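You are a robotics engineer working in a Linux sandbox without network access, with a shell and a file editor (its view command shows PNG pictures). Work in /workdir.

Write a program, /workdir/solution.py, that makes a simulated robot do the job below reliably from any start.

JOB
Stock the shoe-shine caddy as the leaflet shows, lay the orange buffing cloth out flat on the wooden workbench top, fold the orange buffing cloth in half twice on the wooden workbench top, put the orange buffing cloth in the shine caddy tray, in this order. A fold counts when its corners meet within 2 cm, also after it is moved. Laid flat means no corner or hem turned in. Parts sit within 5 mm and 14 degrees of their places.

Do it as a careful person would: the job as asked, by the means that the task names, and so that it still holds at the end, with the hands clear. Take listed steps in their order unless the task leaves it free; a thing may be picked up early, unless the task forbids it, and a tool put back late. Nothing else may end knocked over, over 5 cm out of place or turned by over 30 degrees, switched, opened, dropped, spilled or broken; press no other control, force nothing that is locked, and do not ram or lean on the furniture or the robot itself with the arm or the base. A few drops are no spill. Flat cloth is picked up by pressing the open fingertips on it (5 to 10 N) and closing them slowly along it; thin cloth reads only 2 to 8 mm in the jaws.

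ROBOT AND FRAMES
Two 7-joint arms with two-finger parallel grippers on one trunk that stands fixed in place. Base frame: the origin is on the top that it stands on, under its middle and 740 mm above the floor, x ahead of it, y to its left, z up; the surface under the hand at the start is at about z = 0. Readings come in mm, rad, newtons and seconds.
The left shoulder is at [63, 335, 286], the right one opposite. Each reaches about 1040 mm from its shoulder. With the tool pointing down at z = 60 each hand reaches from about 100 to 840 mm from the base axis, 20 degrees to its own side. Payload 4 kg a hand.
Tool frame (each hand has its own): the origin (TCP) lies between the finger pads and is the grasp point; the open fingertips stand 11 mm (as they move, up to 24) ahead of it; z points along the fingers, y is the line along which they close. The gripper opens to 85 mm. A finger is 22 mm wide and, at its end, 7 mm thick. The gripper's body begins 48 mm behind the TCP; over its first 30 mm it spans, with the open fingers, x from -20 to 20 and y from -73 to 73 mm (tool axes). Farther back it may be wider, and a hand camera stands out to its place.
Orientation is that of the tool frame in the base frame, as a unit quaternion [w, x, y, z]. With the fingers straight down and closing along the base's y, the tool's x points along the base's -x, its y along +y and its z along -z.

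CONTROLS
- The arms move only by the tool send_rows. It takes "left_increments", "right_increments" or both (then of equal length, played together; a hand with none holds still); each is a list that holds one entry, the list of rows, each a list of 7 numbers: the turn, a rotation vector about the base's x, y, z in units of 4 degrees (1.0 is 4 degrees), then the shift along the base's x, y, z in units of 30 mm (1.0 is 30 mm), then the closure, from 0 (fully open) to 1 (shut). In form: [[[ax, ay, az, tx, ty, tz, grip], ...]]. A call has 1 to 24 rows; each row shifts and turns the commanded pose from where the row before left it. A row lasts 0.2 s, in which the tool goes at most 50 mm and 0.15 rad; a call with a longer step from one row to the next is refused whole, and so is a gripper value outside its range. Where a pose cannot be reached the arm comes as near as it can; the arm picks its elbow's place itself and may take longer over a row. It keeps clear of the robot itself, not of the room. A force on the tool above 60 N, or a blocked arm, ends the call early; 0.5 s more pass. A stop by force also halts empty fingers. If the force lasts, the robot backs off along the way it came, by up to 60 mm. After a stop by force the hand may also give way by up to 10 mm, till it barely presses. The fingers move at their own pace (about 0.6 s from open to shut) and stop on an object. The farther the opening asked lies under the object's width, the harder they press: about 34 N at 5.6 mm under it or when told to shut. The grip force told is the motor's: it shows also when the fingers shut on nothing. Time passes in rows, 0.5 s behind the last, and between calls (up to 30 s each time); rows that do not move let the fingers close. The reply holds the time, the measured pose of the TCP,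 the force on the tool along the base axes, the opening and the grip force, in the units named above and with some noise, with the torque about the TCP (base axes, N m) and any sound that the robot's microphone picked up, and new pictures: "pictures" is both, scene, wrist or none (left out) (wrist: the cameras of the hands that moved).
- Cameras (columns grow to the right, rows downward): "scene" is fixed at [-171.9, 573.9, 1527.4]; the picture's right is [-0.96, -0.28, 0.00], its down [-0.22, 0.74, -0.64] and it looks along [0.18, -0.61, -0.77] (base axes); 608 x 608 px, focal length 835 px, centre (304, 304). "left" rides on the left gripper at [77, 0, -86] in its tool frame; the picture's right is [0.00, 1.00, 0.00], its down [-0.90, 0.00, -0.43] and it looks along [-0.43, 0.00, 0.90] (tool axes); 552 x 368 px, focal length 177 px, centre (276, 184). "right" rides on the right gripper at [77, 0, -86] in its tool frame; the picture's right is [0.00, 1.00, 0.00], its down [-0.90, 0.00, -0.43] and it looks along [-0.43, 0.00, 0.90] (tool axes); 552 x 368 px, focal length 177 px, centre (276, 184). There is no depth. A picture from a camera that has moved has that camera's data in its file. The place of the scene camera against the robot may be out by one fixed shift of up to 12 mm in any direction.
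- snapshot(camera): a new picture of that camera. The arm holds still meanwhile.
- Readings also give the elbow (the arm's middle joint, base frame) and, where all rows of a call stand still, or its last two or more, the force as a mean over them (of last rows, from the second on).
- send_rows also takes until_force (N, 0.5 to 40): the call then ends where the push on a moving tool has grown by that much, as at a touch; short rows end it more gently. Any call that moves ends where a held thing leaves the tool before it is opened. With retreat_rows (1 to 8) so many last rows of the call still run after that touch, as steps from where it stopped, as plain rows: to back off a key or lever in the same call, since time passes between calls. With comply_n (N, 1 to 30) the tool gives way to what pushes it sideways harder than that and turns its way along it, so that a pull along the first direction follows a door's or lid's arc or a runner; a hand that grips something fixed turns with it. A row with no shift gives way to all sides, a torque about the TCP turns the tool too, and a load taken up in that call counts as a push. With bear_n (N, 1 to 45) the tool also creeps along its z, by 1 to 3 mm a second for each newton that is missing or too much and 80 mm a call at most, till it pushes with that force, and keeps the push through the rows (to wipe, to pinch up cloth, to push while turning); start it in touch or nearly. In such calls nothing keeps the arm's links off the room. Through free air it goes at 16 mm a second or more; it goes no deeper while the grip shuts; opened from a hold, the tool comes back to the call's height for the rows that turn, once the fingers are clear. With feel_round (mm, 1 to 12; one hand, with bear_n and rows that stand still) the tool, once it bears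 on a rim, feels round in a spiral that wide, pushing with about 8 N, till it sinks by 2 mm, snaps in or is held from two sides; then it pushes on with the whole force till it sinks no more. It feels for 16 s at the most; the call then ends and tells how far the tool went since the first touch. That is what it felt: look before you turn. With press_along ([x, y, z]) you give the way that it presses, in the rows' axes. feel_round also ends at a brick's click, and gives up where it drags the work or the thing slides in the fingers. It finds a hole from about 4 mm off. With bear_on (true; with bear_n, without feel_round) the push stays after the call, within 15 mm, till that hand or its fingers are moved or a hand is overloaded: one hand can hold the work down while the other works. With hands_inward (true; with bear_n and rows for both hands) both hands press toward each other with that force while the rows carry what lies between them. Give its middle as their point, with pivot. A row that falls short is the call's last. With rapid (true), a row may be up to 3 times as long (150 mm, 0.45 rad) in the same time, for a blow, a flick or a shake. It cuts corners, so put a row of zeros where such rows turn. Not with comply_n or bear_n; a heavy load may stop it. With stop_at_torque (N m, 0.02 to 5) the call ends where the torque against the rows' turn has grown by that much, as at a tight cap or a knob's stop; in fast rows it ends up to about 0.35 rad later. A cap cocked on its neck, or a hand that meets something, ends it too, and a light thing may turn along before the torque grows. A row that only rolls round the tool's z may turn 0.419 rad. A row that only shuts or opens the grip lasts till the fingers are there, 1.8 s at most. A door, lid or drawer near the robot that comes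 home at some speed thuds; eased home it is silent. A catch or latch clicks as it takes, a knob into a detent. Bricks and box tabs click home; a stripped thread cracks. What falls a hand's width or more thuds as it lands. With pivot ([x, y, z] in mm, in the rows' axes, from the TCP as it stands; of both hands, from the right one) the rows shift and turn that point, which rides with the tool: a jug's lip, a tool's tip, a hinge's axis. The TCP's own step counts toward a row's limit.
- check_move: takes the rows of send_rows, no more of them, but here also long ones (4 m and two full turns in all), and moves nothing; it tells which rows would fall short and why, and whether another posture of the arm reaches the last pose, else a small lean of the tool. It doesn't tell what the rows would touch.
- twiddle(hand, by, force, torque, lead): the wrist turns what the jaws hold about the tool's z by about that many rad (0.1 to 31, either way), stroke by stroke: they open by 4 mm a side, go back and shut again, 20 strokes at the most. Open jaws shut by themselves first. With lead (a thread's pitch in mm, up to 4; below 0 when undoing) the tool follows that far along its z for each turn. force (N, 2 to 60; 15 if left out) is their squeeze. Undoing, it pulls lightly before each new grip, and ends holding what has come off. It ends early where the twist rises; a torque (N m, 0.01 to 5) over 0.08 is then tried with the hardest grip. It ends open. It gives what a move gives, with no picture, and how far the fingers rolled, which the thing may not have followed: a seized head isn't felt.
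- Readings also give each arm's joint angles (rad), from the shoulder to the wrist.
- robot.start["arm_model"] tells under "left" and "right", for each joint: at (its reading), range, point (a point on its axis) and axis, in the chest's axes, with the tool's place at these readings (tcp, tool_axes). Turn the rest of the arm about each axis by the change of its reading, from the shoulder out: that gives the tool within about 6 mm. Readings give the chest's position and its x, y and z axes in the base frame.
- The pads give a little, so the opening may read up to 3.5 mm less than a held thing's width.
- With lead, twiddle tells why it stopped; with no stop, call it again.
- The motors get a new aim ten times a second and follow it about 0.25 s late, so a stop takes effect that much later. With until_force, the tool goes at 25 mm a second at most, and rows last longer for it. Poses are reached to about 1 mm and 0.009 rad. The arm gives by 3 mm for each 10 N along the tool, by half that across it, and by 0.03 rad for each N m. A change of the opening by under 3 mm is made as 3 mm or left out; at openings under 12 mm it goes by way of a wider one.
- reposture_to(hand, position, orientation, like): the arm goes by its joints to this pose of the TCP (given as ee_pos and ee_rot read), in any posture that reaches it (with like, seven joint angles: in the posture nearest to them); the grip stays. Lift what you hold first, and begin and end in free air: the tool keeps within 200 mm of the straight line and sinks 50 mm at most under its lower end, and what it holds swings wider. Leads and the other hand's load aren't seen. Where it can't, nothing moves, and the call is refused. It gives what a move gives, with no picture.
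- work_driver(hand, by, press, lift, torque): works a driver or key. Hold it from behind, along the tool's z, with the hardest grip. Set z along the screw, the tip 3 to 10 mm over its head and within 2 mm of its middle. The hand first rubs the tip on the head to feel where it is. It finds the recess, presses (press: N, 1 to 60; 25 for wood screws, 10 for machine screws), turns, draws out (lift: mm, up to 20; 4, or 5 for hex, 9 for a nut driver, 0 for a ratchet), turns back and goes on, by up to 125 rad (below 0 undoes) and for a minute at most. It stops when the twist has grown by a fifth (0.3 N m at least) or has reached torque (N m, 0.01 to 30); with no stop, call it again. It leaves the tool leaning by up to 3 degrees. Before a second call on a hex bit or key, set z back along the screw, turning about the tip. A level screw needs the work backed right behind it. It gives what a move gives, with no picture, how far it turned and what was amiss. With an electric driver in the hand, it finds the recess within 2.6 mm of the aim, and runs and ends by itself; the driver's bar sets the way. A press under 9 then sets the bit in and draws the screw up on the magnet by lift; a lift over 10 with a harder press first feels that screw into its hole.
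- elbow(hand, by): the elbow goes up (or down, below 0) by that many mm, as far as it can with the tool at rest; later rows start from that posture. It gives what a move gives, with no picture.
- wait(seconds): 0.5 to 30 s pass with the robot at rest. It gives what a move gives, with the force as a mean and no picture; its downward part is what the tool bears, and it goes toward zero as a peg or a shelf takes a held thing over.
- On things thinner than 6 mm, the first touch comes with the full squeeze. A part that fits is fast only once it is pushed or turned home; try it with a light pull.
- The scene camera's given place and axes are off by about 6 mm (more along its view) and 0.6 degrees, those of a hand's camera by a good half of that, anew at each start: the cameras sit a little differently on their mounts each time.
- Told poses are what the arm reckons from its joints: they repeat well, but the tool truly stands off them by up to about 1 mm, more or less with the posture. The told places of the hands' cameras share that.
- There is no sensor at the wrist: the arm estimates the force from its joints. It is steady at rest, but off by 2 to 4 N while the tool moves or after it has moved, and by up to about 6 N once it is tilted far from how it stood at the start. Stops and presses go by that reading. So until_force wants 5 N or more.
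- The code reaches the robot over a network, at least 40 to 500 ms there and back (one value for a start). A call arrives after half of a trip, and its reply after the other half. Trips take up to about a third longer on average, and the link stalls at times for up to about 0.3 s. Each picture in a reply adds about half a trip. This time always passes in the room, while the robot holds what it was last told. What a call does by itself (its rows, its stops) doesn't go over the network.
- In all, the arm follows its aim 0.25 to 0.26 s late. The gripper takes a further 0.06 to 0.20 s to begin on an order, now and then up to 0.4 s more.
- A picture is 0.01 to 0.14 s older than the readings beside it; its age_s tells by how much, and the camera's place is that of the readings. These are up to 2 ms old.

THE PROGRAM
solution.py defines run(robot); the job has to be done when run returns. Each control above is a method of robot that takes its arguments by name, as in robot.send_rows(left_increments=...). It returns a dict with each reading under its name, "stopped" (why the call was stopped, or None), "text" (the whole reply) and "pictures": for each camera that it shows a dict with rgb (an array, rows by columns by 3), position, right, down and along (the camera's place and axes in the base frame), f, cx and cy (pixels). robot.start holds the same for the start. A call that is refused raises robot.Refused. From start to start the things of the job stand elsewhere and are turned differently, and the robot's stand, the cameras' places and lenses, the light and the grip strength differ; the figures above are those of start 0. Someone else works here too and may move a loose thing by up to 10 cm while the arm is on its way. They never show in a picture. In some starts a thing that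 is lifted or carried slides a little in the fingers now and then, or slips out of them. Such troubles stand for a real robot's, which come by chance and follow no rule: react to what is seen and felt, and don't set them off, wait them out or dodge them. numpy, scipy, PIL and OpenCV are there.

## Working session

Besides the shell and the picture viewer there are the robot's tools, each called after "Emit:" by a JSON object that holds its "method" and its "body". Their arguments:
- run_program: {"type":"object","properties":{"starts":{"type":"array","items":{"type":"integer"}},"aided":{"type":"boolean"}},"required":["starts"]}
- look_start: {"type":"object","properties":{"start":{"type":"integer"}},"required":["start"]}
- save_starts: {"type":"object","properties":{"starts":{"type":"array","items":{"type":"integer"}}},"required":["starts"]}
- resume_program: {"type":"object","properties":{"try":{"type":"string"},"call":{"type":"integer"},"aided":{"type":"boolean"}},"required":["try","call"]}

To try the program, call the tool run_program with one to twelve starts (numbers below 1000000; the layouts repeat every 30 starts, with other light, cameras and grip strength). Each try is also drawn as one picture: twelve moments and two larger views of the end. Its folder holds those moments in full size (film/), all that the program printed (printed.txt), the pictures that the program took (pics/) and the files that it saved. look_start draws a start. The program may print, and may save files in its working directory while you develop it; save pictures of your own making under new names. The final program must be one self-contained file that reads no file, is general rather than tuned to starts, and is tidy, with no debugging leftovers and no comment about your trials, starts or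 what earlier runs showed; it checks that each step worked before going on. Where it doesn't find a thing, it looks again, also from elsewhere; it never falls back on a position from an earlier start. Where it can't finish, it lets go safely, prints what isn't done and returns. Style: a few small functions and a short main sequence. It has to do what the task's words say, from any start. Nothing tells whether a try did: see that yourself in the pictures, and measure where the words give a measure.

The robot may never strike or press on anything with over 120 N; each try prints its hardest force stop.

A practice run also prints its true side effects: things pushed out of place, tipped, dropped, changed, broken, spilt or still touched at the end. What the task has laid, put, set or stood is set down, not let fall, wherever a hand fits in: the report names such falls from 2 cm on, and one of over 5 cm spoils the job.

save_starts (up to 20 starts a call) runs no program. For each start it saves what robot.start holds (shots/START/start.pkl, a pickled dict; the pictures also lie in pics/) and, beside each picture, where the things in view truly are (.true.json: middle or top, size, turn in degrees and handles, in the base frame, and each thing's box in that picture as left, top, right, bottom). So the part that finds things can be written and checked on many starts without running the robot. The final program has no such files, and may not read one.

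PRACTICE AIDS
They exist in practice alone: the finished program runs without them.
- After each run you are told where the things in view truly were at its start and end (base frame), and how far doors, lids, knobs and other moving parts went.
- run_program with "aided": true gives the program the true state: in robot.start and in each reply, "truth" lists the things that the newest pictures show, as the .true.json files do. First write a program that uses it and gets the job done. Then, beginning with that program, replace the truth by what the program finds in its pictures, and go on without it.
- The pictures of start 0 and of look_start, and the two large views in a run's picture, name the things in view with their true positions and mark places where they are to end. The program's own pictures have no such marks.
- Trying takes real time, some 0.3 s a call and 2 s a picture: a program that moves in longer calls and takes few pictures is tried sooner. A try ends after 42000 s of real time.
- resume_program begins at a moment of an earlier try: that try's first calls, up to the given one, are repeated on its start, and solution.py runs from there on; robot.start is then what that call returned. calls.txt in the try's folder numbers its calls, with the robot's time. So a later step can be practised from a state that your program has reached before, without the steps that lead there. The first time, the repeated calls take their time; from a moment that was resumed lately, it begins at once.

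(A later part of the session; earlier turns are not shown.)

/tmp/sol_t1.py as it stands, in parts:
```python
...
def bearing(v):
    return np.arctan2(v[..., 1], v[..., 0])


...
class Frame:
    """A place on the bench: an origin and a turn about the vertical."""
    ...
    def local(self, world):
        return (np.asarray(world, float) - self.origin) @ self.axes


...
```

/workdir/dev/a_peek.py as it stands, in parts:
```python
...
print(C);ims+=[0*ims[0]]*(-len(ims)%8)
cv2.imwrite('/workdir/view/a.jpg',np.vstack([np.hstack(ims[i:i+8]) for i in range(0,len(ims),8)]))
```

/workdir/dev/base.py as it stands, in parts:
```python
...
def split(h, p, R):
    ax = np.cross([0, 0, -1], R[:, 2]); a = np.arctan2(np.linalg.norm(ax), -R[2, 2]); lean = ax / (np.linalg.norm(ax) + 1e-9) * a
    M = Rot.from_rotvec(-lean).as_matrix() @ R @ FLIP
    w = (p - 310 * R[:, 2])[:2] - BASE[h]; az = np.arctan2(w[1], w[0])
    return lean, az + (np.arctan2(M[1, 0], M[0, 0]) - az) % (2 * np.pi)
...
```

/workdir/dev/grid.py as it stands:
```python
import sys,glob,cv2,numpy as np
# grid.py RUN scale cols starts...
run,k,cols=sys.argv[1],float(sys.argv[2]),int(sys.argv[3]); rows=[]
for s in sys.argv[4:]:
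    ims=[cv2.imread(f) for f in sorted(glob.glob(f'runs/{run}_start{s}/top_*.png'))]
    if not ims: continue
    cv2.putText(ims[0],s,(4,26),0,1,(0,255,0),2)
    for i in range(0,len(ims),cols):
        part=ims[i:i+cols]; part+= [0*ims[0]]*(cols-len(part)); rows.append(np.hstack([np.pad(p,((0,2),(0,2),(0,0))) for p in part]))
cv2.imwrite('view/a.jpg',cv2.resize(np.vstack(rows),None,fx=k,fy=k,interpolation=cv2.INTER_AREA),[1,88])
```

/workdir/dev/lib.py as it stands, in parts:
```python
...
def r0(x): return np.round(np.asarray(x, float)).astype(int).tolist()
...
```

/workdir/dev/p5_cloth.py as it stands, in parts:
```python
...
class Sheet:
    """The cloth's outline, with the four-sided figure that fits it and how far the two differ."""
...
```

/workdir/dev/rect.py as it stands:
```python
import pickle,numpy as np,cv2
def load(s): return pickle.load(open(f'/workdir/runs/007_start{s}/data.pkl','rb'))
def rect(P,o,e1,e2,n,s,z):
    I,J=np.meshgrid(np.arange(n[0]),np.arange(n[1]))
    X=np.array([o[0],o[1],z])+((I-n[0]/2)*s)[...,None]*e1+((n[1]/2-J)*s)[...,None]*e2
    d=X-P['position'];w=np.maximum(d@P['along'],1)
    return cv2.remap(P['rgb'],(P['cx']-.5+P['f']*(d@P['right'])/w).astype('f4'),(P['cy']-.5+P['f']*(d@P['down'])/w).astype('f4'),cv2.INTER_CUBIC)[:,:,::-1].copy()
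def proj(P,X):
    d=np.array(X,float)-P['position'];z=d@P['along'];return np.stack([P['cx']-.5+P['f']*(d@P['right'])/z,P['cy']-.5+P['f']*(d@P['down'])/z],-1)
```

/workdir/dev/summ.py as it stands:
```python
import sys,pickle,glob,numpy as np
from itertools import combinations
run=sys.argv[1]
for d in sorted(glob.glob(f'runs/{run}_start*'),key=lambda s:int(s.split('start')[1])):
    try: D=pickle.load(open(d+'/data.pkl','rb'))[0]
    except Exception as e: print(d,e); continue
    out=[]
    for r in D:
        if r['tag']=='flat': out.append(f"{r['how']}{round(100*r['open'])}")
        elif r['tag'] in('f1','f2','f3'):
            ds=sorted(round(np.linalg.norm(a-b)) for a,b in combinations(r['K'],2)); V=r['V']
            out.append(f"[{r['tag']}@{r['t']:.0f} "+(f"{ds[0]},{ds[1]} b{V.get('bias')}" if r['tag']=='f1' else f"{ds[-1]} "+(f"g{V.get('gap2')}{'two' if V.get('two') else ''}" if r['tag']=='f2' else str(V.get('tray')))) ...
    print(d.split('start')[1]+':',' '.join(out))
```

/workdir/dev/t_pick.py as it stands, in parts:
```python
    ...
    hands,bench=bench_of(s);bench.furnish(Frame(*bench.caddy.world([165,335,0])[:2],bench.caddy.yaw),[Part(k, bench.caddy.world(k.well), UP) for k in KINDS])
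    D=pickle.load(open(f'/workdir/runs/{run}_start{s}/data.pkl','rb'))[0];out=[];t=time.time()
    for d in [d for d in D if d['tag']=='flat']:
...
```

```bash
cd /workdir; cat dev/lib.py; cat > dev/a42.py <<'E'
from lib import *
import glob,sys
run=sys.argv[1]; stage=sys.argv[2]
for d in sorted(glob.glob(f'/workdir/runs/{run}_start*'),key=lambda s:int(s.split('start')[1])):
    D=pickle.load(open(d+'/data.pkl','rb'))[0]
    for i,r in enumerate(D):
        if r['tag']=='carry' and r['stage']==stage and i+4<len(D):
            prev=[x for x in D[:i] if 'ring' in x][-1]
            L=Frame(*r['lane']); print('==',d.split('start')[1],r['t'],'gaps',r['gaps'],D[i+1]['gaps'],'sides',r0(Sheet(prev['ring']).sides),{k:r['V'][k] for k in ('bias','gap2')})
            c=r['tips'].mean(0)*[1,1,0]
            K0=(prev['K']-c)@L.axes; o=np.lexsort((K0[:,0],K0[:,1]>0)) if stage=='f1' else np.argsort(K0[:,0])
            print('  pre ',r0(K0[o]),'tips',r0((r['tips']-c)@L.axes))
            for x in D[i:i+5]:
                if 'tips' in x: c=x['tips'].mean(0)*([1,1,1] if x['tag']=='hang' else [1,1,0])
                if x['tag']!='open': print('  '+x['tag'][:4].ljust(4),r0((x['K'][o]-c)@L.axes))
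E
cd dev; python3 a42.py 042 f1
```

```text
import pickle, sys, os
_src = ''.join(open(f'/workdir/dev/{p}.py').read() for p in ('p0_head','p1_view','p2_arm','p3_find','p4_stock','p4b_leaflet','p5_cloth'))
exec(_src)
def r0(x): return np.round(np.asarray(x, float)).astype(int).tolist()
def r1(x): return np.round(np.asarray(x, float), 1).tolist()
def note(*a): pass
import glob, json
from rect import load
class Stub:
    def __init__(s, n): s.start = pickle.load(open(f'/workdir/shots/{n}/start.pkl', 'rb'))
def truth_of(n):
    T = {}
    for f in glob.glob(f'/workdir/shots/{n}/pics/*.true.json'):
        t = json.load(open(f)); T.update({x['name']: x for x in (t if isinstance(t, list) else t.get('things'))})
    return T
def frame_of(t): return Frame(*t['centre'][:2], np.radians(t['yaw']))
LAYOUT_B = (2, 6, 12, 22, 24, 29)
def bench_of(n):
    m = n if n in (1,2,3,6,12,14,16,18,20,22,23,26) else 2 if n in LAYOUT_B else 1
    D, T = load(m); hands = [Hand(Stub(n), s) for s in ('left', 'right')]
    v = [View(d['pic'], d['pos'], d['rot'] if np.shape(d['rot']) == (3, 3) else Rotation.from_quat(np.roll(d['rot'], -1)).as_matrix(), 85, np.zeros(6)) for d in D if d['side'] == 'right']
    return hands, Bench(hands, v, wood_tone(v), frame_of(T['wooden shine caddy']), frame_of(truth_of(n)['caddy leaflet']))
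== 0 435.0 gaps [2.0, 0.9] [2.0, 0.9] sides [289, 310, 292, 310] {'bias': 4, 'gap2': 56}
  pre  [[-142, -153, 6], [153, -159, 7], [-141, 160, 1], [151, 153, 6]] tips [[0, 142, 12], [0, -142, 11]]
  carr [[-131, -153, 5], [136, -161, 6], [-121, 162, 1], [127, 153, 2]]
  hang [[-19, -150, -128], [24, -154, -142], [12, 152, -124], [16, 152, -126]]
  laid [[-133, -155, 8], [-150, -149, 1], [-123, 159, 1], [-111, 146, 1]]
  f1   [[-132, -155, 8], [-149, -149, 1], [-125, 158, 1], [-111, 146, 1]]
== 1 609.0 gaps [2.3, 2.9] [2.3, 2.9] sides [312, 288, 307, 292] {'bias': 4, 'gap2': 72}
  pre  [[-138, -157, 1], [150, -156, 11], [-140, 155, 5], [151, 155, 10]] tips [[-1, 142, 10], [1, -142, 12]]
  carr [[-131, -146, 1], [128, -156, 12], [-113, 167, 5], [129, 157, 9]]
  hang [[-24, -146, -123], [12, -155, -128], [-2, 165, -120], [14, 155, -131]]
  laid [[-132, -146, 1], [-120, -159, 1], [-116, 169, 8], [-128, 157, 1]]
  f1   [[-132, -145, 1], [-120, -159, 1], [-118, 168, 9], [-130, 157, 1]]
== 1 1062.8 gaps [2.3, 2.3] [2.3, 2.3] sides [309, 291, 311, 287] {'bias': 0, 'gap2': 56}
  pre  [[-162, -139, 1], [146, -145, 21], [-148, 153, 8], [166, 138, 5]] tips [[6, 131, 10], [-6, -131, 12]]
  carr [[-146, -140, 1], [129, -144, 21], [-133, 153, 8], [148, 139, 4]]
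  hang [[-11, -147, -141], [14, -133, -139], [-3, 145, -143], [5, 148, -143]]
  laid [[-140, -147, 7], [-134, -144, 1], [-142, 146, 10], [-134, 150, 3]]
  f1   [[-140, -147, 7], [-134, -144, 1], [-143, 145, 10], [-134, 150, 3]]
== 2 1179.3 gaps [2.5, 2.5] [2.5, 2.5] sides [310, 290, 308, 288] {'bias': 0, 'gap2': 72}
  pre  [[-155, -151, 1], [128, -162, 14], [-136, 161, 1], [156, 148, 8]] tips [[9, 140, 12], [-9, -140, 11]]
  carr [[-140, -153, 1], [112, -164, 14], [-121, 161, 1], [141, 149, 7]]
  hang [[25, -152, -125], [40, -148, -119], [-12, 154, -133], [0, 159, -134]]
  laid [[-130, -159, 1], [-125, -158, 1], [-129, 155, 4], [-126, 160, 1]]
  f1   [[-129, -157, 1], [-125, -157, 1], [-129, 156, 4], [-126, 160, 1]]
== 5 1030.3 gaps [2.0, 2.6] [2.0, 2.6] sides [286, 311, 290, 311] {'bias': 4, 'gap2': 72}
  pre  [[-155, -144, 3], [134, -173, 1], [-128, 170, 6], [164, 142, 8]] tips [[12, 141, 12], [-12, -141, 13]]
  carr [[-143, -141, 4], [117, -170, 1], [-113, 172, 6], [142, 147, 7]]
  hang [[2, -153, -133], [12, -158, -132], [-13, 160, -131], [7, 157, -130]]
  laid [[-132, -156, 3], [-122, -161, 4], [-130, 161, 8], [-127, 157, 1]]
  f1   [[-132, -155, 3], [-122, -160, 4], [-130, 162, 8], [-127, 158, 1]]
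== 8 383.1 gaps [2.0, 2.4] [2.0, 2.4] sides [310, 289, 312, 293] {'bias': 4, 'gap2': 56}
  pre  [[-124, -170, 5], [156, -144, 16], [-152, 142, 1], [139, 170, 3]] tips [[-11, 142, 11], [11, -142, 12]]
  carr [[-118, -160, 6], [134, -145, 16], [-125, 154, 1], [118, 169, 3]]
  hang [[-4, -154, -131], [18, -156, -124], [11, 158, -128], [14, 158, -132]]
  laid [[-129, -148, 1], [-97, -153, 1], [-117, 165, 2], [-127, 160, 1]]
  f1   [[-130, -147, 1], [-97, -152, 1], [-118, 164, 2], [-128, 160, 1]]
== 16 597.5 gaps [2.3, 2.0] [2.3, 2.0] sides [306, 285, 310, 287] {'bias': 4, 'gap2': 56}
  pre  [[-156, -145, 6], [146, -143, 14], [-143, 148, 5], [169, 142, 4]] tips [[6, 130, 8], [-6, -130, 12]]
  carr [[-118, -157, 7], [143, -140, 15], [-128, 137, 5], [148, 147, 5]]
  hang [[-3, -163, -122], [4, -131, -141], [-7, 132, -143], [16, 154, -141]]
  laid [[-121, -162, 6], [-137, -142, 1], [-140, 133, 10], [-134, 154, 1]]
  f1   [[-122, -161, 8], [-137, -141, 1], [-140, 133, 10], [-133, 154, 1]]
== 22 721.0 gaps [1.2, 2.3] [1.2, 2.3] sides [311, 289, 313, 291] {'bias': 4, 'gap2': 56}
  pre  [[-135, -157, 1], [151, -158, 5], [-138, 149, 12], [149, 155, 7]] tips [[-3, 142, 12], [3, -142, 11]]
  carr [[-125, -155, 1], [134, -157, 5], [-126, 152, 12], [138, 155, 6]]
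  hang [[2, -151, -134], [4, -166, -130], [-15, 155, -126], [48, 137, -144]]
  laid [[-131, -154, 6], [-119, -169, 3], [-125, 154, 16], [-153, 141, 1]]
  f1   [[-131, -154, 5], [-119, -171, 2], [-127, 152, 17], [-153, 139, 1]]
== 22 1272.3 gaps [2.3, 2.3] [2.3, 2.3] sides [311, 291, 314, 291] {'bias': 4, 'gap2': 56}
  pre  [[-140, -154, 8], [145, -154, 14], [-142, 160, 3], [148, 160, 7]] tips [[-1, 143, 11], [1, -143, 11]]
  carr [[-129, -154, 7], [126, -155, 14], [-130, 160, 3], [130, 160, 7]]
  hang [[-6, -155, -132], [26, -153, -124], [-6, 159, -130], [16, 159, -132]]
  laid [[-132, -155, 6], [-124, -158, 1], [-129, 159, 2], [-123, 159, 1]]
  f1   [[-132, -154, 7], [-124, -157, 1], [-129, 160, 2], [-124, 160, 1]]
== 29 613.1 gaps [2.2, 2.5] [2.2, 2.5] sides [289, 309, 285, 308] {'bias': 4, 'gap2': 72}
  pre  [[-161, -139, 1], [151, -156, 1], [-141, 155, 5], [171, 127, 1]] tips [[7, 130, 12], [-7, -130, 12]]
  carr [[-149, -129, 1], [130, -155, 1], [-109, 164, 5], [130, 133, 1]]
  hang [[5, -140, -144], [3, -148, -140], [4, 153, -128], [9, 134, -142]]
  laid [[-143, -138, 2], [-131, -148, 7], [-121, 156, 7], [-132, 142, 8]]
  f1   [[-143, -137, 2], [-131, -148, 7], [-123, 156, 6], [-133, 143, 6]]
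```

```bash
cd /workdir/dev; cat > v42.py <<'E'
from lib import *
import sys
run,stage=sys.argv[1:3]; tags=sys.argv[3].split(','); rows=[]
for a in sys.argv[4:]:
    s,n=(a.split(':')+['0'])[:2]
    D=pickle.load(open(f'/workdir/runs/{run}_start{s}/data.pkl','rb'))[0]
    i=[i for i,r in enumerate(D) if r['tag']=='carry' and r['stage']==stage][int(n)]
    ims=[]
    for t in tags:
        r=[x for x in D[:i] if 'ring' in x][-1] if t=='pre' else next((x for x in D[i:i+7] if x['tag']==t and x['views']),None)
        im=r['views'][0][0]['rgb'][:,:,::-1].copy() if r else np.zeros((368,552,3),np.uint8)
        im=np.ascontiguousarray(im[20:330,76:476]); cv2.putText(im,f'{a} {t}',(4,16),0,.5,(255,255,255),1); ims.append(im)
    rows.append(np.hstack(ims))
cv2.imwrite('/workdir/view/a.jpg',np.vstack(rows),[1,90])
E
python3 v42.py 042 f1 pre,carry,laid,f1 1:0 1:1 2 29
```

```text
(no output)
```

View /workdir/view/a.jpg

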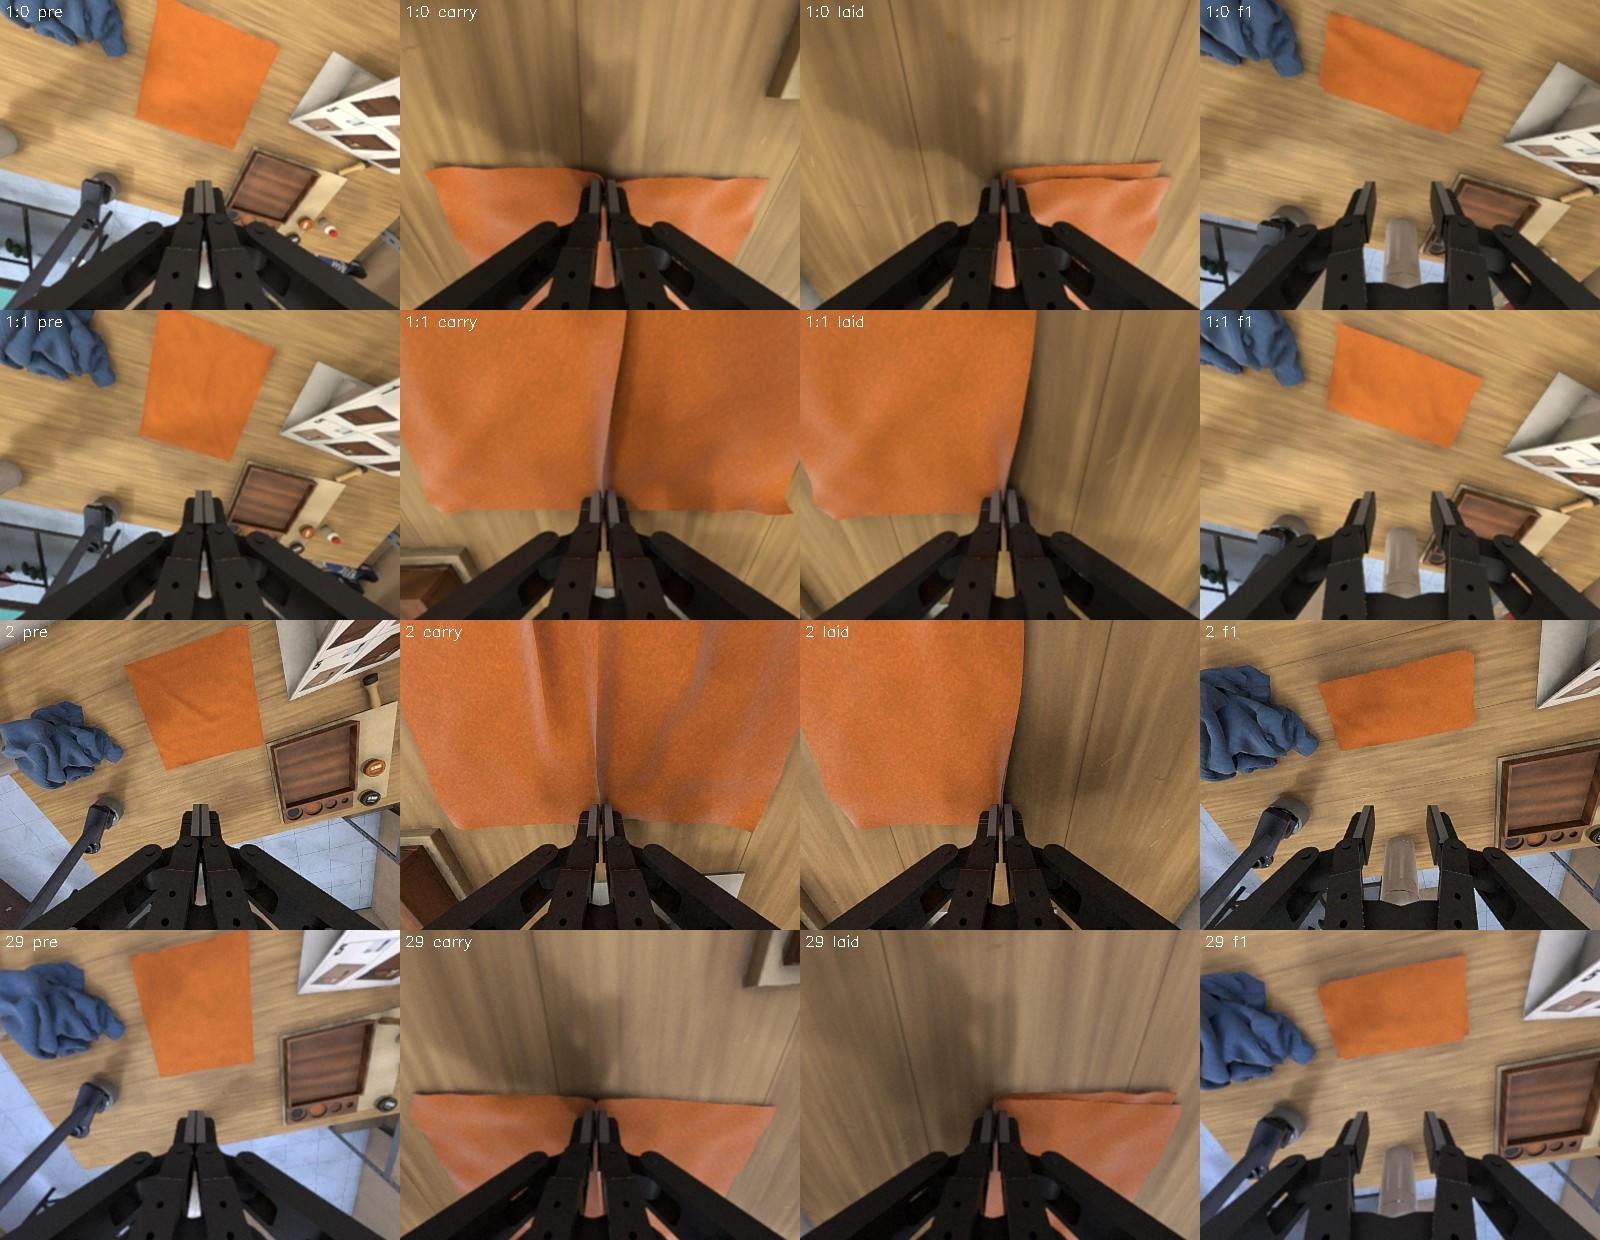

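```bash
cd /workdir/dev; python3 a42.py 042 f2; python3 v42.py 042 f2 carry,laid,f2,p2 1:1 2 5 29 8; which gcc cc g++ clang tcc; python3 -c "import numba" 
```

```text
== 0 483.1 gaps [4.4, 3.2] [4.4, 3.2] sides [144, 314, 146, 315] {'bias': 4, 'gap2': 72}
  pre  [[-156, 71, 8], [-150, 88, 1], [145, 49, 1], [157, 63, 1]] tips [[3, 51, 10], [-3, -51, 8]]
  carr [[-123, 67, 7], [-119, 83, 1], [117, 40, 1], [128, 55, 1]]
  hang [[-34, 53, -124], [-9, 67, -132], [11, 26, -140], [-7, 62, -126]]
  laid [[-125, 62, 12], [-125, 69, 1], [-138, 25, 12], [-101, 70, 3]]
  f2   [[-125, 65, 11], [-125, 71, 1], [-138, 26, 12], [-100, 71, 2]]
== 1 650.5 gaps [2.9] [2.9] sides [141, 316, 143, 324] {'bias': 0, 'gap2': 72}
  pre  [[-164, -46, 9], [-153, -58, 1], [149, -60, 1], [163, -48, 1]] tips [[0, 0, 5]]
  carr [[-128, -52, 8], [-126, -59, 1], [120, -64, 1], [144, -51, 1]]
  hang [[-13, -60, -124], [0, -52, -131], [7, -54, -126], [34, -52, -144]]
  laid [[-122, -61, 12], [-126, -56, 3], [-108, -65, 1], [-157, -48, 1]]
  f2   [[-122, -61, 12], [-126, -56, 3], [-108, -65, 1], [-157, -48, 1]]
== 1 1113.2 gaps [2.9] [2.9] sides [157, 293, 156, 299] {'bias': 4, 'gap2': 72}
  pre  [[-149, -56, 3], [-144, -65, 10], [145, -57, 1], [148, -63, 7]] tips [[0, 0, 5]]
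  carr [[-134, -58, 4], [-116, -68, 6], [115, -62, 1], [107, -73, 5]]
  hang [[11, -66, -132], [-22, -59, -118], [-9, -57, -116], [18, -80, -103]]
  laid [[-139, -63, 1], [-116, -59, 27], [-101, -54, 15], [-87, -83, 12]]
  f2   [[-138, -63, 1], [-116, -59, 28], [-101, -54, 15], [-85, -84, 12]]
== 2 1229.8 gaps [4.0] [3.2] sides [316, 148, 314, 143] {'bias': 4, 'gap2': 72}
  pre  [[-158, -54, 1], [-154, -57, 4], [159, -53, 1], [159, -58, 1]] tips [[0, 0, 3]]
  carr [[-134, -56, 1], [-126, -58, 6], [125, -58, 1], [124, -62, 1]]
  hang [[-8, -62, -140], [-18, -56, -127], [0, -48, -128], [2, -63, -119]]
  laid [[-137, -68, 3], [-125, -65, 9], [-122, -51, 1], [-108, -65, 6]]
  f2   [[-137, -67, 2], [-125, -64, 8], [-121, -50, 1], [-107, -64, 6]]
== 5 1074.3 gaps [3.6] [3.6] sides [319, 144, 313, 144] {'bias': 4, 'gap2': 72}
  pre  [[-162, -56, 8], [-158, -53, 1], [155, -58, 3], [160, -48, 4]] tips [[0, 0, 3]]
  carr [[-127, -62, 10], [-125, -59, 2], [110, -79, 3], [128, -72, 4]]
  hang [[-24, -65, -122], [-1, -56, -128], [12, -65, -114], [-3, -89, -112]]
  laid [[-119, -73, 11], [-120, -64, 2], [-73, -95, 6], [-96, -96, 1]]
  f2   [[-119, -73, 10], [-120, -64, 2], [-74, -95, 7], [-96, -96, 1]]
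== 8 428.0 gaps [2.7] [2.7] sides [139, 317, 147, 315] {'bias': 4, 'gap2': 72}
  pre  [[-160, -48, 2], [-156, -58, 1], [151, -60, 1], [156, -27, 1]] tips [[0, 0, 5]]
  carr [[-123, -62, 2], [-138, -58, 1], [115, -66, 1], [135, -31, 1]]
  hang [[-1, -67, -120], [17, -55, -139], [16, -64, -121], [11, -34, -141]]
  laid [[-126, -55, 1], [-145, -48, 1], [-106, -67, 4], [-134, -26, 2]]
  f2   [[-127, -56, 1], [-145, -48, 1], [-106, -67, 4], [-134, -26, 2]]
== 16 635.5 gaps [3.2] [3.2] sides [153, 297, 156, 309] {'bias': 0, 'gap2': 56}
  pre  [[-157, 46, 8], [-137, 61, 1], [137, 65, 10], [158, 58, 1]] tips [[0, 0, 9]]
  carr [[-130, 55, 11], [-117, 67, 1], [112, 68, 10], [134, 62, 1]]
  hang [[-34, 74, -117], [1, 41, -130], [5, 49, -115], [-2, 64, -134]]
  laid [[-131, 62, 7], [-135, 33, 1], [-96, 44, 1], [-130, 51, 4]]
  f2   [[-133, 62, 10], [-135, 34, 1], [-96, 44, 1], [-131, 52, 3]]
== 22 760.3 gaps [10.0] [10.0] sides [325, 144, 316, 147] {'bias': 0, 'gap2': 56}
  pre  [[-153, -49, 17], [-139, -75, 1], [154, -53, 5], [170, -41, 2]] tips [[0, 0, 7]]
  carr [[-132, -52, 17], [-121, -79, 1], [129, -57, 5], [149, -45, 3]]
  hang [[23, -29, -140], [23, -83, -151], [23, -58, -123], [188, 10, -151]]
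  laid [[-137, -29, 6], [-178, -67, 1], [-121, -43, 2], [7, 32, 1]]
  f2   [[-139, -30, 7], [-179, -68, 1], [-125, -44, 4], [7, 33, 1]]
== 29 670.2 gaps [4.3, 3.2] [4.3, 3.2] sides [301, 159, 295, 152] {'bias': 0, 'gap2': 72}
  pre  [[-153, 75, 7], [-143, 87, 2], [137, 77, 6], [151, 68, 6]] tips [[-1, 58, 7], [1, -58, 6]]
  carr [[-116, 80, 9], [-102, 90, 2], [103, 83, 6], [117, 75, 6]]
  hang [[-9, 75, -118], [-9, 88, -106], [17, 69, -116], [19, 68, -117]]
  laid [[-114, 82, 9], [-100, 94, 2], [-108, 75, 1], [-100, 79, 1]]
  f2   [[-114, 83, 9], [-101, 93, 2], [-109, 75, 1], [-101, 79, 1]]which: no gcc in (/usr/local/sbin:/usr/local/bin:/usr/sbin:/usr/bin:/sbin:/bin)
which: no cc in (/usr/local/sbin:/usr/local/bin:/usr/sbin:/usr/bin:/sbin:/bin)
which: no g++ in (/usr/local/sbin:/usr/local/bin:/usr/sbin:/usr/bin:/sbin:/bin)
which: no clang in (/usr/local/sbin:/usr/local/bin:/usr/sbin:/usr/bin:/sbin:/bin)
which: no tcc in (/usr/local/sbin:/usr/local/bin:/usr/sbin:/usr/bin:/sbin:/bin)
Traceback (most recent call last):
  File "<string>", line 1, in <module>
    import numba
ModuleNotFoundError: No module named 'numba'
```

View /workdir/view/a.jpg

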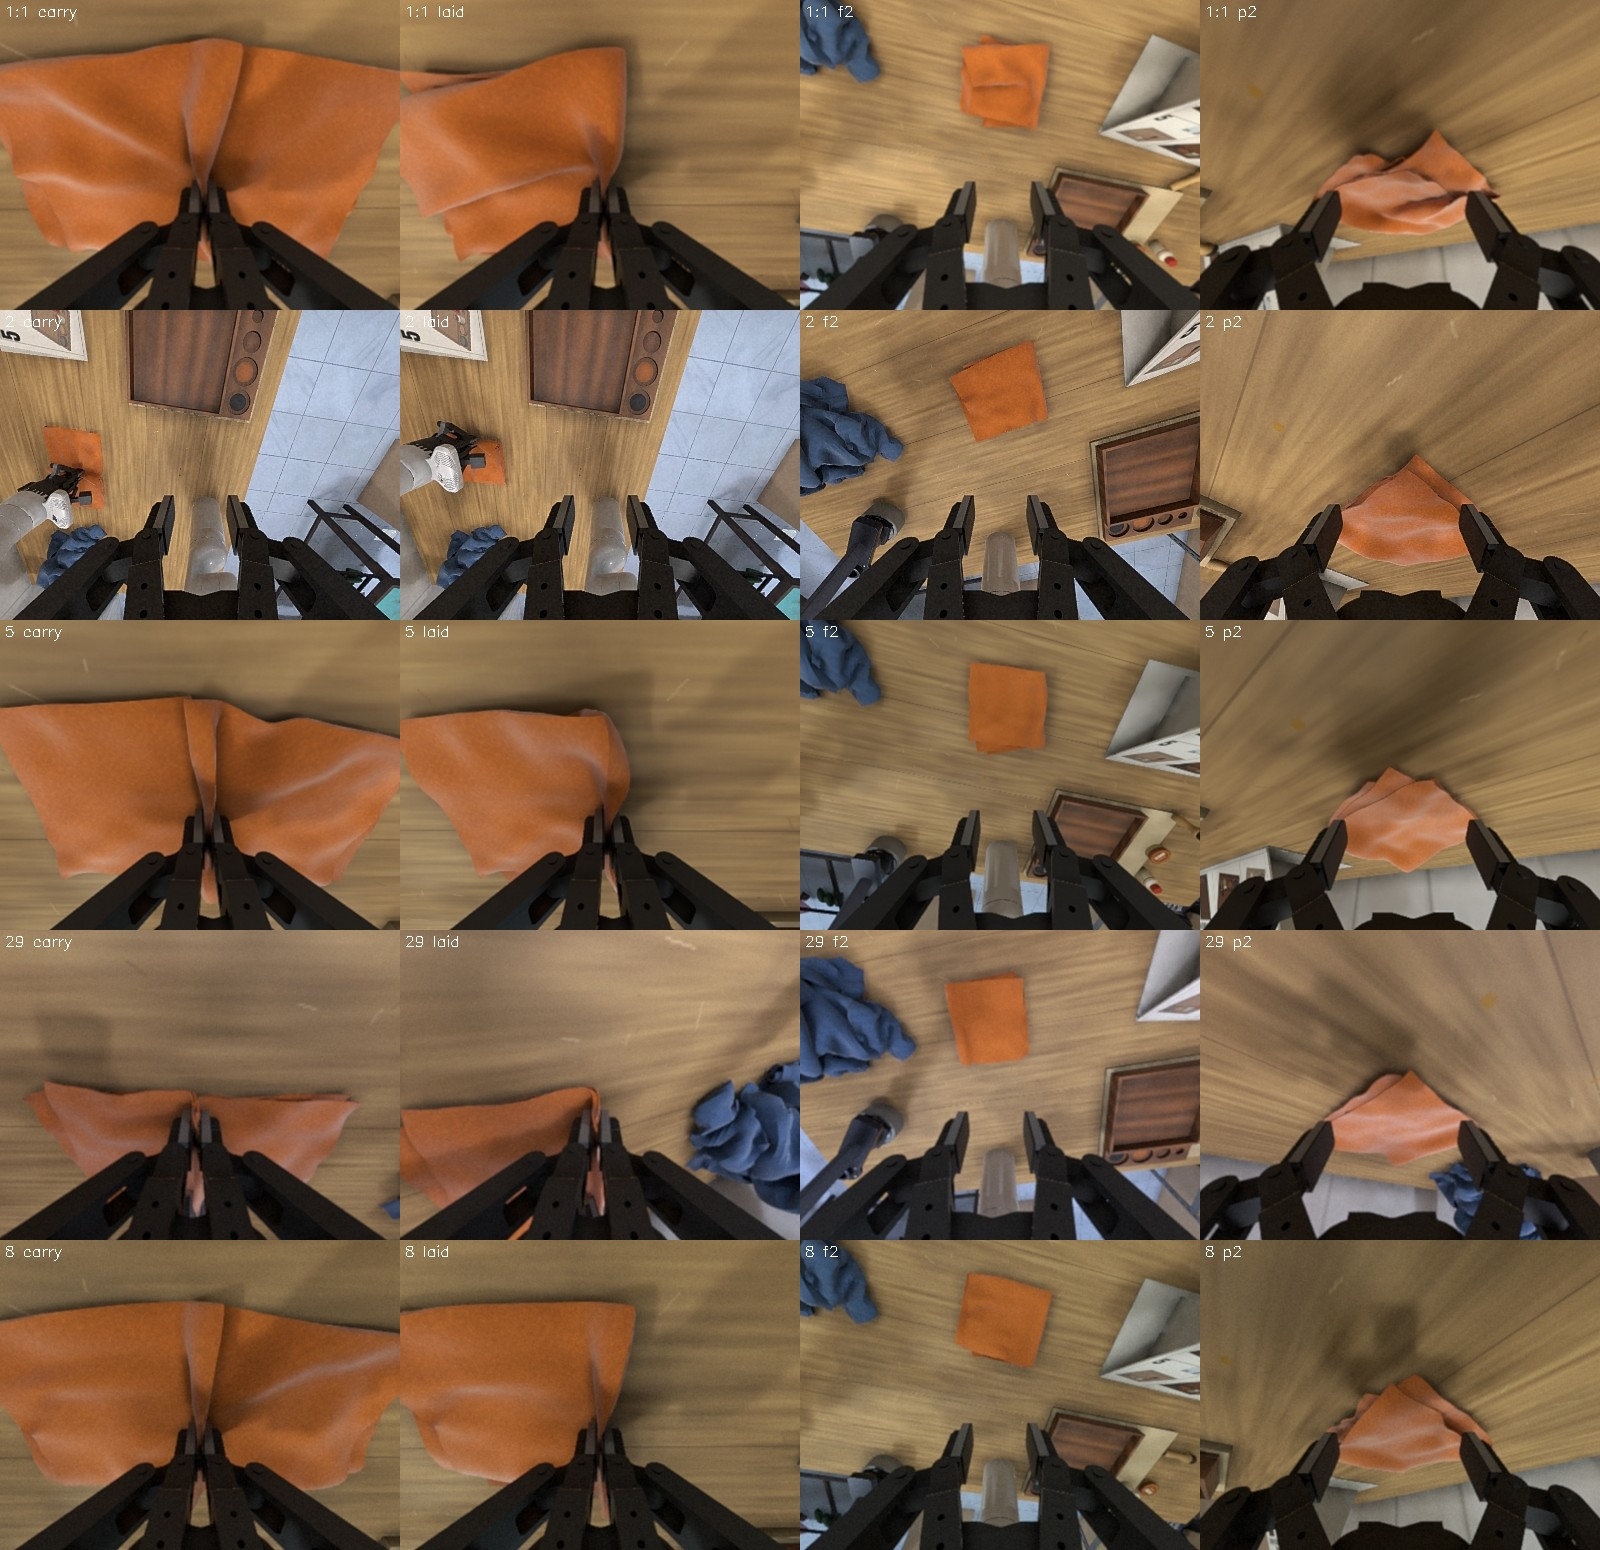

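```bash
cd /workdir/dev
python3 - <<'E'
from lib import *
for d in sorted(glob.glob(f'/workdir/runs/042_start*'),key=lambda s:int(s.split('start')[1])):
    D=pickle.load(open(d+'/data.pkl','rb'))[0]
    for i,r in enumerate(D):
        if r['tag']=='carry' and r['stage']=='f3' and i+4<len(D):
            prev=[x for x in D[:i] if 'ring' in x][-1]; c=r['tips'][0]; L=Frame(*c[:2],bearing(c-prev['ring'].mean(0)))
            print(d[-7:],r['V']['tray'],r['gaps'],D[i+1]['gaps'],'pre',r0(L.local(prev['K'])),'held',r0(L.local(r['K'])),'hang',r0(np.linalg.norm(D[i+1]['K']-D[i+1]['tips'][0],axis=1)))
import collections
T=collections.Counter(); N=collections.Counter()
for f in glob.glob('/workdir/runs/042_start*/moves.txt'):
    t0=0
    for l in open(f):
        if l[0].isdigit():
            w=l.split(); t=float(w[1]); T[w[2]+' '+w[3]]+=t-t0; N[w[2]+' '+w[3]]+=1; t0=t
for k,v in T.most_common(16): print(k,N[k],round(v),round(v/N[k],1))
E
grep -v '  ' ../runs/042_start12/log.txt | sed -n '9,16p' | cut -c1-150
```

```text
_start0 corner [5.3] [5.3] pre [[24, -9, 1], [21, -4, 11], [5, -24, 2], [7, 35, 12]] held [[22, -1, 7], [13, -1, 36], [4, -2, 1], [12, 14, 5]] hang [22, 33, 228, 18]
_start1 corner [3.2] [2.9] pre [[1, 16, 12], [2, 9, 3], [22, -16, 1], [-7, 27, 1]] held [[-4, 1, 18], [-4, 1, 14], [20, 0, 20], [-8, 18, 1]] hang [13, 10, 24, 245]
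_start1 crease [6.5] [5.9] pre [[-138, -70, 1], [-102, -58, 15], [-84, -87, 12], [-117, -64, 28]] held [[-132, -70, 1], [-95, -56, 14], [-72, -81, 12], [-109, -66, 22]] hang [128, 97, 83, 107]
_start5 corner [5.3] [5.0] pre [[8, -22, 10], [1, -27, 2], [16, 10, 1], [4, 28, 7]] held [[11, -2, 12], [1, -1, 5], [14, -1, 5], [4, 10, 5]] hang [12, 3, 12, 237]
_start8 corner [7.1] [6.8] pre [[16, 10, 1], [25, -7, 1], [3, -18, 2], [5, 32, 4]] held [[20, 4, 13], [26, 3, 22], [10, -1, 18], [3, 11, 1]] hang [19, 26, 15, 13]
start16 corner [4.8] [4.8] pre [[32, -1, 10], [-8, -13, 1], [24, 5, 3], [14, 21, 1]] held [[35, -5, 32], [-11, 0, 1], [21, 0, 21], [14, 1, 12]] hang [43, 218, 25, 15]
start29 crease [7.9] [6.5] pre [[-109, 77, 1], [-107, 91, 2], [-122, 82, 9], [-117, 75, 1]] held [[-102, 74, 1], [-92, 83, 1], [-110, 78, 3], [-109, 71, 1]] hang [124, 116, 121, 114]
swing<get_ready repo 505 2772 5.5
lay_down<flatten send 908 2670 2.9
swing<find_cloth repo 634 1730 2.7
swing<stand_by repo 284 1451 5.1
pinch_up<lay_down send 358 1414 4.0
wipe<smooth send 326 862 2.6
press_on<pinch_up send 358 822 2.3
press_on<wipe send 327 739 2.3
rise<wipe send 163 443 2.7
travel<look_from send 194 437 2.3
swing<travel repo 99 431 4.3
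lay_down<carried send 139 421 3.0
rise<flatten send 147 323 2.2
slide_leaflet<run send 133 269 2.0
tauten<lay_down send 93 234 2.5
raise_elbow<lay_down elbo 82 91 1.1
6 t t364 share 0.90 sides [294, 285, 291, 283] blunt [2, 2, 5, 4] rag 11 | open 0.91 top 15 [292, 284, 265, 286] [1, 2, 1, 1]
7 F t426 share 0.96 sides [296, 292, 315, 294] blunt [4, 7, 26, 5] rag 18 | open 0.96 top 16 [286, 309, 253, 287] [6, 14, 1, 1]
8 w t486 share 0.98 sides [309, 292, 315, 292] blunt [1, 3, 25, 2] rag 17 | open 1.0 top 11 [289, 313, 262, 288] [7, 11, 1, 1]
9 w t508 share 0.98 sides [308, 294, 314, 291] blunt [3, 4, 21, 2] rag 14 | open 1.0 top 11 [290, 312, 264, 288] [6, 11, 1, 1]
10 x t541 share 0.92 sides [309, 299, 297, 269] blunt [4, 8, 22, 3] rag 15 | open 0.93 top 14 [271, 313, 266, 279] [1, 10, 1, 1]
11 w t613 share 0.95 sides [307, 294, 301, 288] blunt [4, 5, 16, 1] rag 12 | open 0.95 top 12 [283, 314, 277, 295] [1, 10, 1, 1]
12 w t631 share 0.98 sides [309, 294, 312, 290] blunt [3, 4, 16, 1] rag 11 | open 0.98 top 10 [290, 314, 277, 298] [1, 10, 1, 1]
13 x t669 share 0.92 sides [294, 275, 316, 287] blunt [2, 3, 18, 2] rag 12 | open 0.95 top 14 [288, 306, 267, 298] [1, 14, 1, 1]
```

```bash
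cd /workdir/dev; python3 - <<'E'
from lib import *
rows=[]; lands=[]
for d in sorted(glob.glob(f'/workdir/runs/042_start*'),key=lambda s:int(s.split('start')[1])):
    D=pickle.load(open(d+'/data.pkl','rb'))[0]
    for i,r in enumerate(D):
        if r['tag']=='carry' and r['stage']=='flat' and len(r['gaps'])==2:
            prev=[x for x in D[:i] if 'ring' in x][-1]; js=[]
            for t,g in zip(r['tips'],r['gaps']):
                dist=np.linalg.norm((prev['K']-t)[:,:2],axis=1); js.append(dist.argmin() if dist.min()<45 else -1)
                if prev['open']>0.8 or g<0.7: rows.append((r['info']['depth'],round(dist.min()),round(prev['K'][dist.argmin(),2]),g,d.split('start')[1]))
            nxt=[x for x in D[i:] if 'ring' in x][:1]; op=[x for x in D[i:i+4] if x['tag']=='open']
            if nxt and nxt[0]['how']=='s' and min(js)>=0 and (js[0]-js[1])%2:
                L=Frame(*r['lane']); K=L.local(nxt[0]['K']); o=[k for k in range(4) if k not in js]
                lands.append((r['info']['land'],d.split('start')[1],prev['open'],nxt[0]['open'],r['gaps'],r0(K[js]),r0(K[o])))
for dep in (18,25,26): print(dep,'ok',sorted((x[1],x[2]) for x in rows if x[0]==dep and x[3]>0.7),'\n  fail',[x[1:] for x in rows if x[0]==dep and x[3]<=0.7])
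for l in sorted(lands): print(*l)
E
```

```text
18 ok [(3, 1), (12, 21), (14, 2), (18, 13), (18, 13), (19, 1), (19, 7), (20, 1), (20, 1), (20, 16), (21, 1), (21, 6), (22, 1), (22, 1), (22, 4), (23, 1), (23, 1), (23, 5), (23, 7), (23, 10), (24, 2), (24, 5), (24, 5), (24, 6), (26, 1), (26, 4), (26, 5), (27, 3), (29, 2), (46, 1)] 
  fail [(20, 9, 0.0, '2'), (21, 1, 0.0, '2'), (20, 10, 0.0, '2'), (20, 1, 0.0, '2'), (21, 4, 0.0, '8'), (23, 2, 0.0, '8'), (19, 10, 0.0, '12'), (19, 9, 0.0, '12'), (19, 9, 0.0, '12'), (11, 1, 0.0, '16')]
25 ok [(25, 6), (26, 6), (27, 3), (28, 1), (28, 3), (28, 4), (28, 7), (28, 7), (29, 1), (29, 3), (29, 5), (29, 6), (29, 9), (30, 1), (30, 3), (31, 1), (31, 1), (31, 1), (31, 1), (31, 1), (31, 10), (32, 1), (32, 10), (33, 1)] 
  fail [(29, 1, 0.0, '2'), (30, 3, 0.0, '5'), (28, 11, 0.0, '12'), (26, 10, 0.0, '12'), (26, 9, 0.0, '12'), (32, 1, 0.0, '16'), (19, 1, 0.0, '16'), (30, 1, 0.0, '26')]
26 ok [] 
  fail [(27, 3, 0.0, '14'), (28, 12, 0.0, '14'), (30, 6, 0.0, '22'), (28, 12, 0.0, '29'), (31, 1, 0.0, '29')]
0 0 0.43 0.74 [2.4, 3.2] [[32, 144, 1], [26, -135, 4]] [[-272, 129, 19], [-221, 13, 13]]
0 0 0.52 0.9 [2.4, 2.4] [[15, 151, 4], [27, -148, 18]] [[-258, -143, 5], [-229, 136, 1]]
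0 0 0.73 0.74 [2.4, 3.6] [[19, 130, 1], [28, -138, 1]] [[-285, 103, 17], [-231, -33, 13]]
0 0 0.74 0.88 [2.7, 1.5] [[23, 148, 21], [-20, -121, 5]] [[-240, -168, 3], [-246, 141, 1]]
0 1 0.42 0.48 [5.9, 2.9] [[9, 114, 1], [24, -149, 1]] [[21, 158, 1], [-218, -26, 7]]
0 1 0.48 0.86 [2.9, 2.3] [[22, 134, 3], [31, -126, 9]] [[-273, -153, 3], [-260, 123, 29]]
0 1 0.49 0.87 [2.3, 9.5] [[30, 151, 2], [19, -127, 1]] [[-251, 141, 1], [-238, -170, 1]]
0 12 0.42 0.45 [3.3, 2.7] [[25, 133, 13], [16, -152, 1]] [[30, 120, 1], [-169, 86, 1]]
0 12 0.45 0.91 [6.3, 2.4] [[-255, -195, 1], [26, -137, 1]] [[-289, 98, 2], [25, 126, 8]]
0 14 0.37 0.34 [6.5, 2.3] [[-20, 99, 5], [27, -131, 9]] [[-187, -35, 40], [-56, 31, 1]]
0 14 0.43 0.77 [2.7, 1.9] [[21, 134, 1], [9, -132, 1]] [[-275, -154, 4], [-224, 79, 1]]
0 14 0.68 0.8 [2.7, 1.9] [[28, 140, 23], [28, -143, 2]] [[-163, 108, 2], [-247, -93, 1]]
0 14 0.9 0.9 [1.9, 1.9] [[18, 140, 8], [32, -131, 3]] [[-273, -169, 3], [-240, 85, 3]]
0 16 0.43 0.56 [4.8, 2.9] [[9, 147, 1], [30, -147, 3]] [[-249, -71, 9], [-28, 15, 7]]
0 16 0.56 0.79 [2.3, 2.0] [[25, 141, 9], [25, -126, 1]] [[-279, -148, 1], [-248, 118, 6]]
0 16 0.59 0.68 [3.6, 8.1] [[34, 128, 1], [-8, -80, 8]] [[-269, -133, 4], [-200, 41, 10]]
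0 16 0.68 0.68 [2.0, 3.6] [[-46, 117, 1], [21, -154, 3]] [[-183, -89, 1], [-143, 208, 3]]
0 16 0.68 0.82 [2.3, 2.3] [[16, 139, 1], [20, -155, 6]] [[-231, 170, 3], [-227, -113, 11]]
0 22 0.57 0.89 [3.6, 2.0] [[20, 141, 21], [29, -121, 2]] [[-271, -156, 1], [-266, 133, 1]]
0 22 0.6 0.78 [3.2, 2.3] [[15, 138, 1], [29, -126, 2]] [[-222, 44, 1], [-284, -111, 13]]
0 26 0.36 0.74 [2.5, 2.1] [[25, 124, 10], [10, -120, 1]] [[-230, -162, 1], [-242, 133, 1]]
0 26 0.48 0.72 [3.6, 2.5] [[27, 122, 1], [28, -151, 4]] [[-106, 136, 1], [-230, -103, 1]]
0 26 0.72 0.86 [2.9, 2.5] [[33, 126, 10], [8, -140, 18]] [[-239, 143, 2], [-278, -136, 3]]
0 29 0.42 0.9 [1.1, 2.9] [[38, 125, 6], [22, -142, 1]] [[-279, 132, 1], [-261, -161, 1]]
0 29 0.49 0.86 [2.2, 2.5] [[35, 116, 1], [16, -107, 1]] [[-261, 150, 1], [-274, -132, 1]]
0 3 0.56 0.84 [2.1, 2.1] [[28, 131, 5], [13, -133, 17]] [[-251, 142, 1], [-239, -161, 11]]
0 5 0.41 0.72 [3.6, 2.6] [[32, 139, 6], [12, -141, 15]] [[-126, -115, 4], [-258, 137, 1]]
0 5 0.43 0.41 [2.0, 2.0] [[-136, 47, 2], [24, -170, 1]] [[25, 173, 10], [-190, 2, 1]]
0 8 0.45 0.73 [2.4, 2.4] [[-43, 147, 1], [29, -117, 5]] [[-238, -125, 2], [-274, 123, 1]]
0 8 0.54 0.94 [2.4, 8.8] [[29, 155, 5], [57, -153, 16]] [[-240, 139, 1], [-224, -176, 4]]
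1 1 0.89 0.92 [2.3, 2.3] [[26, 155, 1], [32, -144, 11]] [[-252, -145, 14], [-246, 168, 11]]
1 26 0.72 0.37 [2.5, 1.5] [[38, 132, 9], [-188, 92, 1]] [[-248, 105, 4], [-266, 141, 32]]
1 26 0.86 0.83 [3.2, 2.5] [[5, 114, 1], [26, -133, 1]] [[-224, 151, 6], [-252, -148, 3]]
1 8 0.86 0.91 [2.0, 2.4] [[29, 149, 1], [30, -150, 7]] [[-256, -145, 1], [-253, 167, 2]]
2 22 0.82 0.96 [2.3, 1.6] [[19, 149, 7], [24, -152, 6]] [[-261, -165, 1], [-265, 144, 12]]
2 22 0.88 0.94 [2.3, 4.4] [[26, 147, 8], [14, -160, 3]] [[-252, -170, 7], [-244, 144, 16]]
2 26 0.87 0.91 [2.1, 2.5] [[18, 149, 11], [22, -147, 10]] [[-255, 166, 1], [-255, -144, 13]]
2 3 0.7 0.69 [3.1, 4.4] [[21, 154, 17], [-37, -128, 11]] [[-131, -200, 4], [-190, 54, 25]]
2 5 0.72 0.83 [3.3, 2.0] [[-11, 139, 1], [29, -154, 2]] [[-191, 192, 3], [-254, -112, 1]]
2 5 0.8 0.86 [2.0, 2.3] [[16, 147, 2], [16, -160, 9]] [[-221, -148, 8], [-265, 158, 1]]
2 5 0.83 0.9 [2.3, 2.6] [[25, 156, 9], [22, -150, 8]] [[-185, -142, 1], [-260, 151, 1]]
```

```bash
cd /workdir; python3 dev/grid.py 042 0.5 13 3 5 14 26 12
```

```text
(no output)
```

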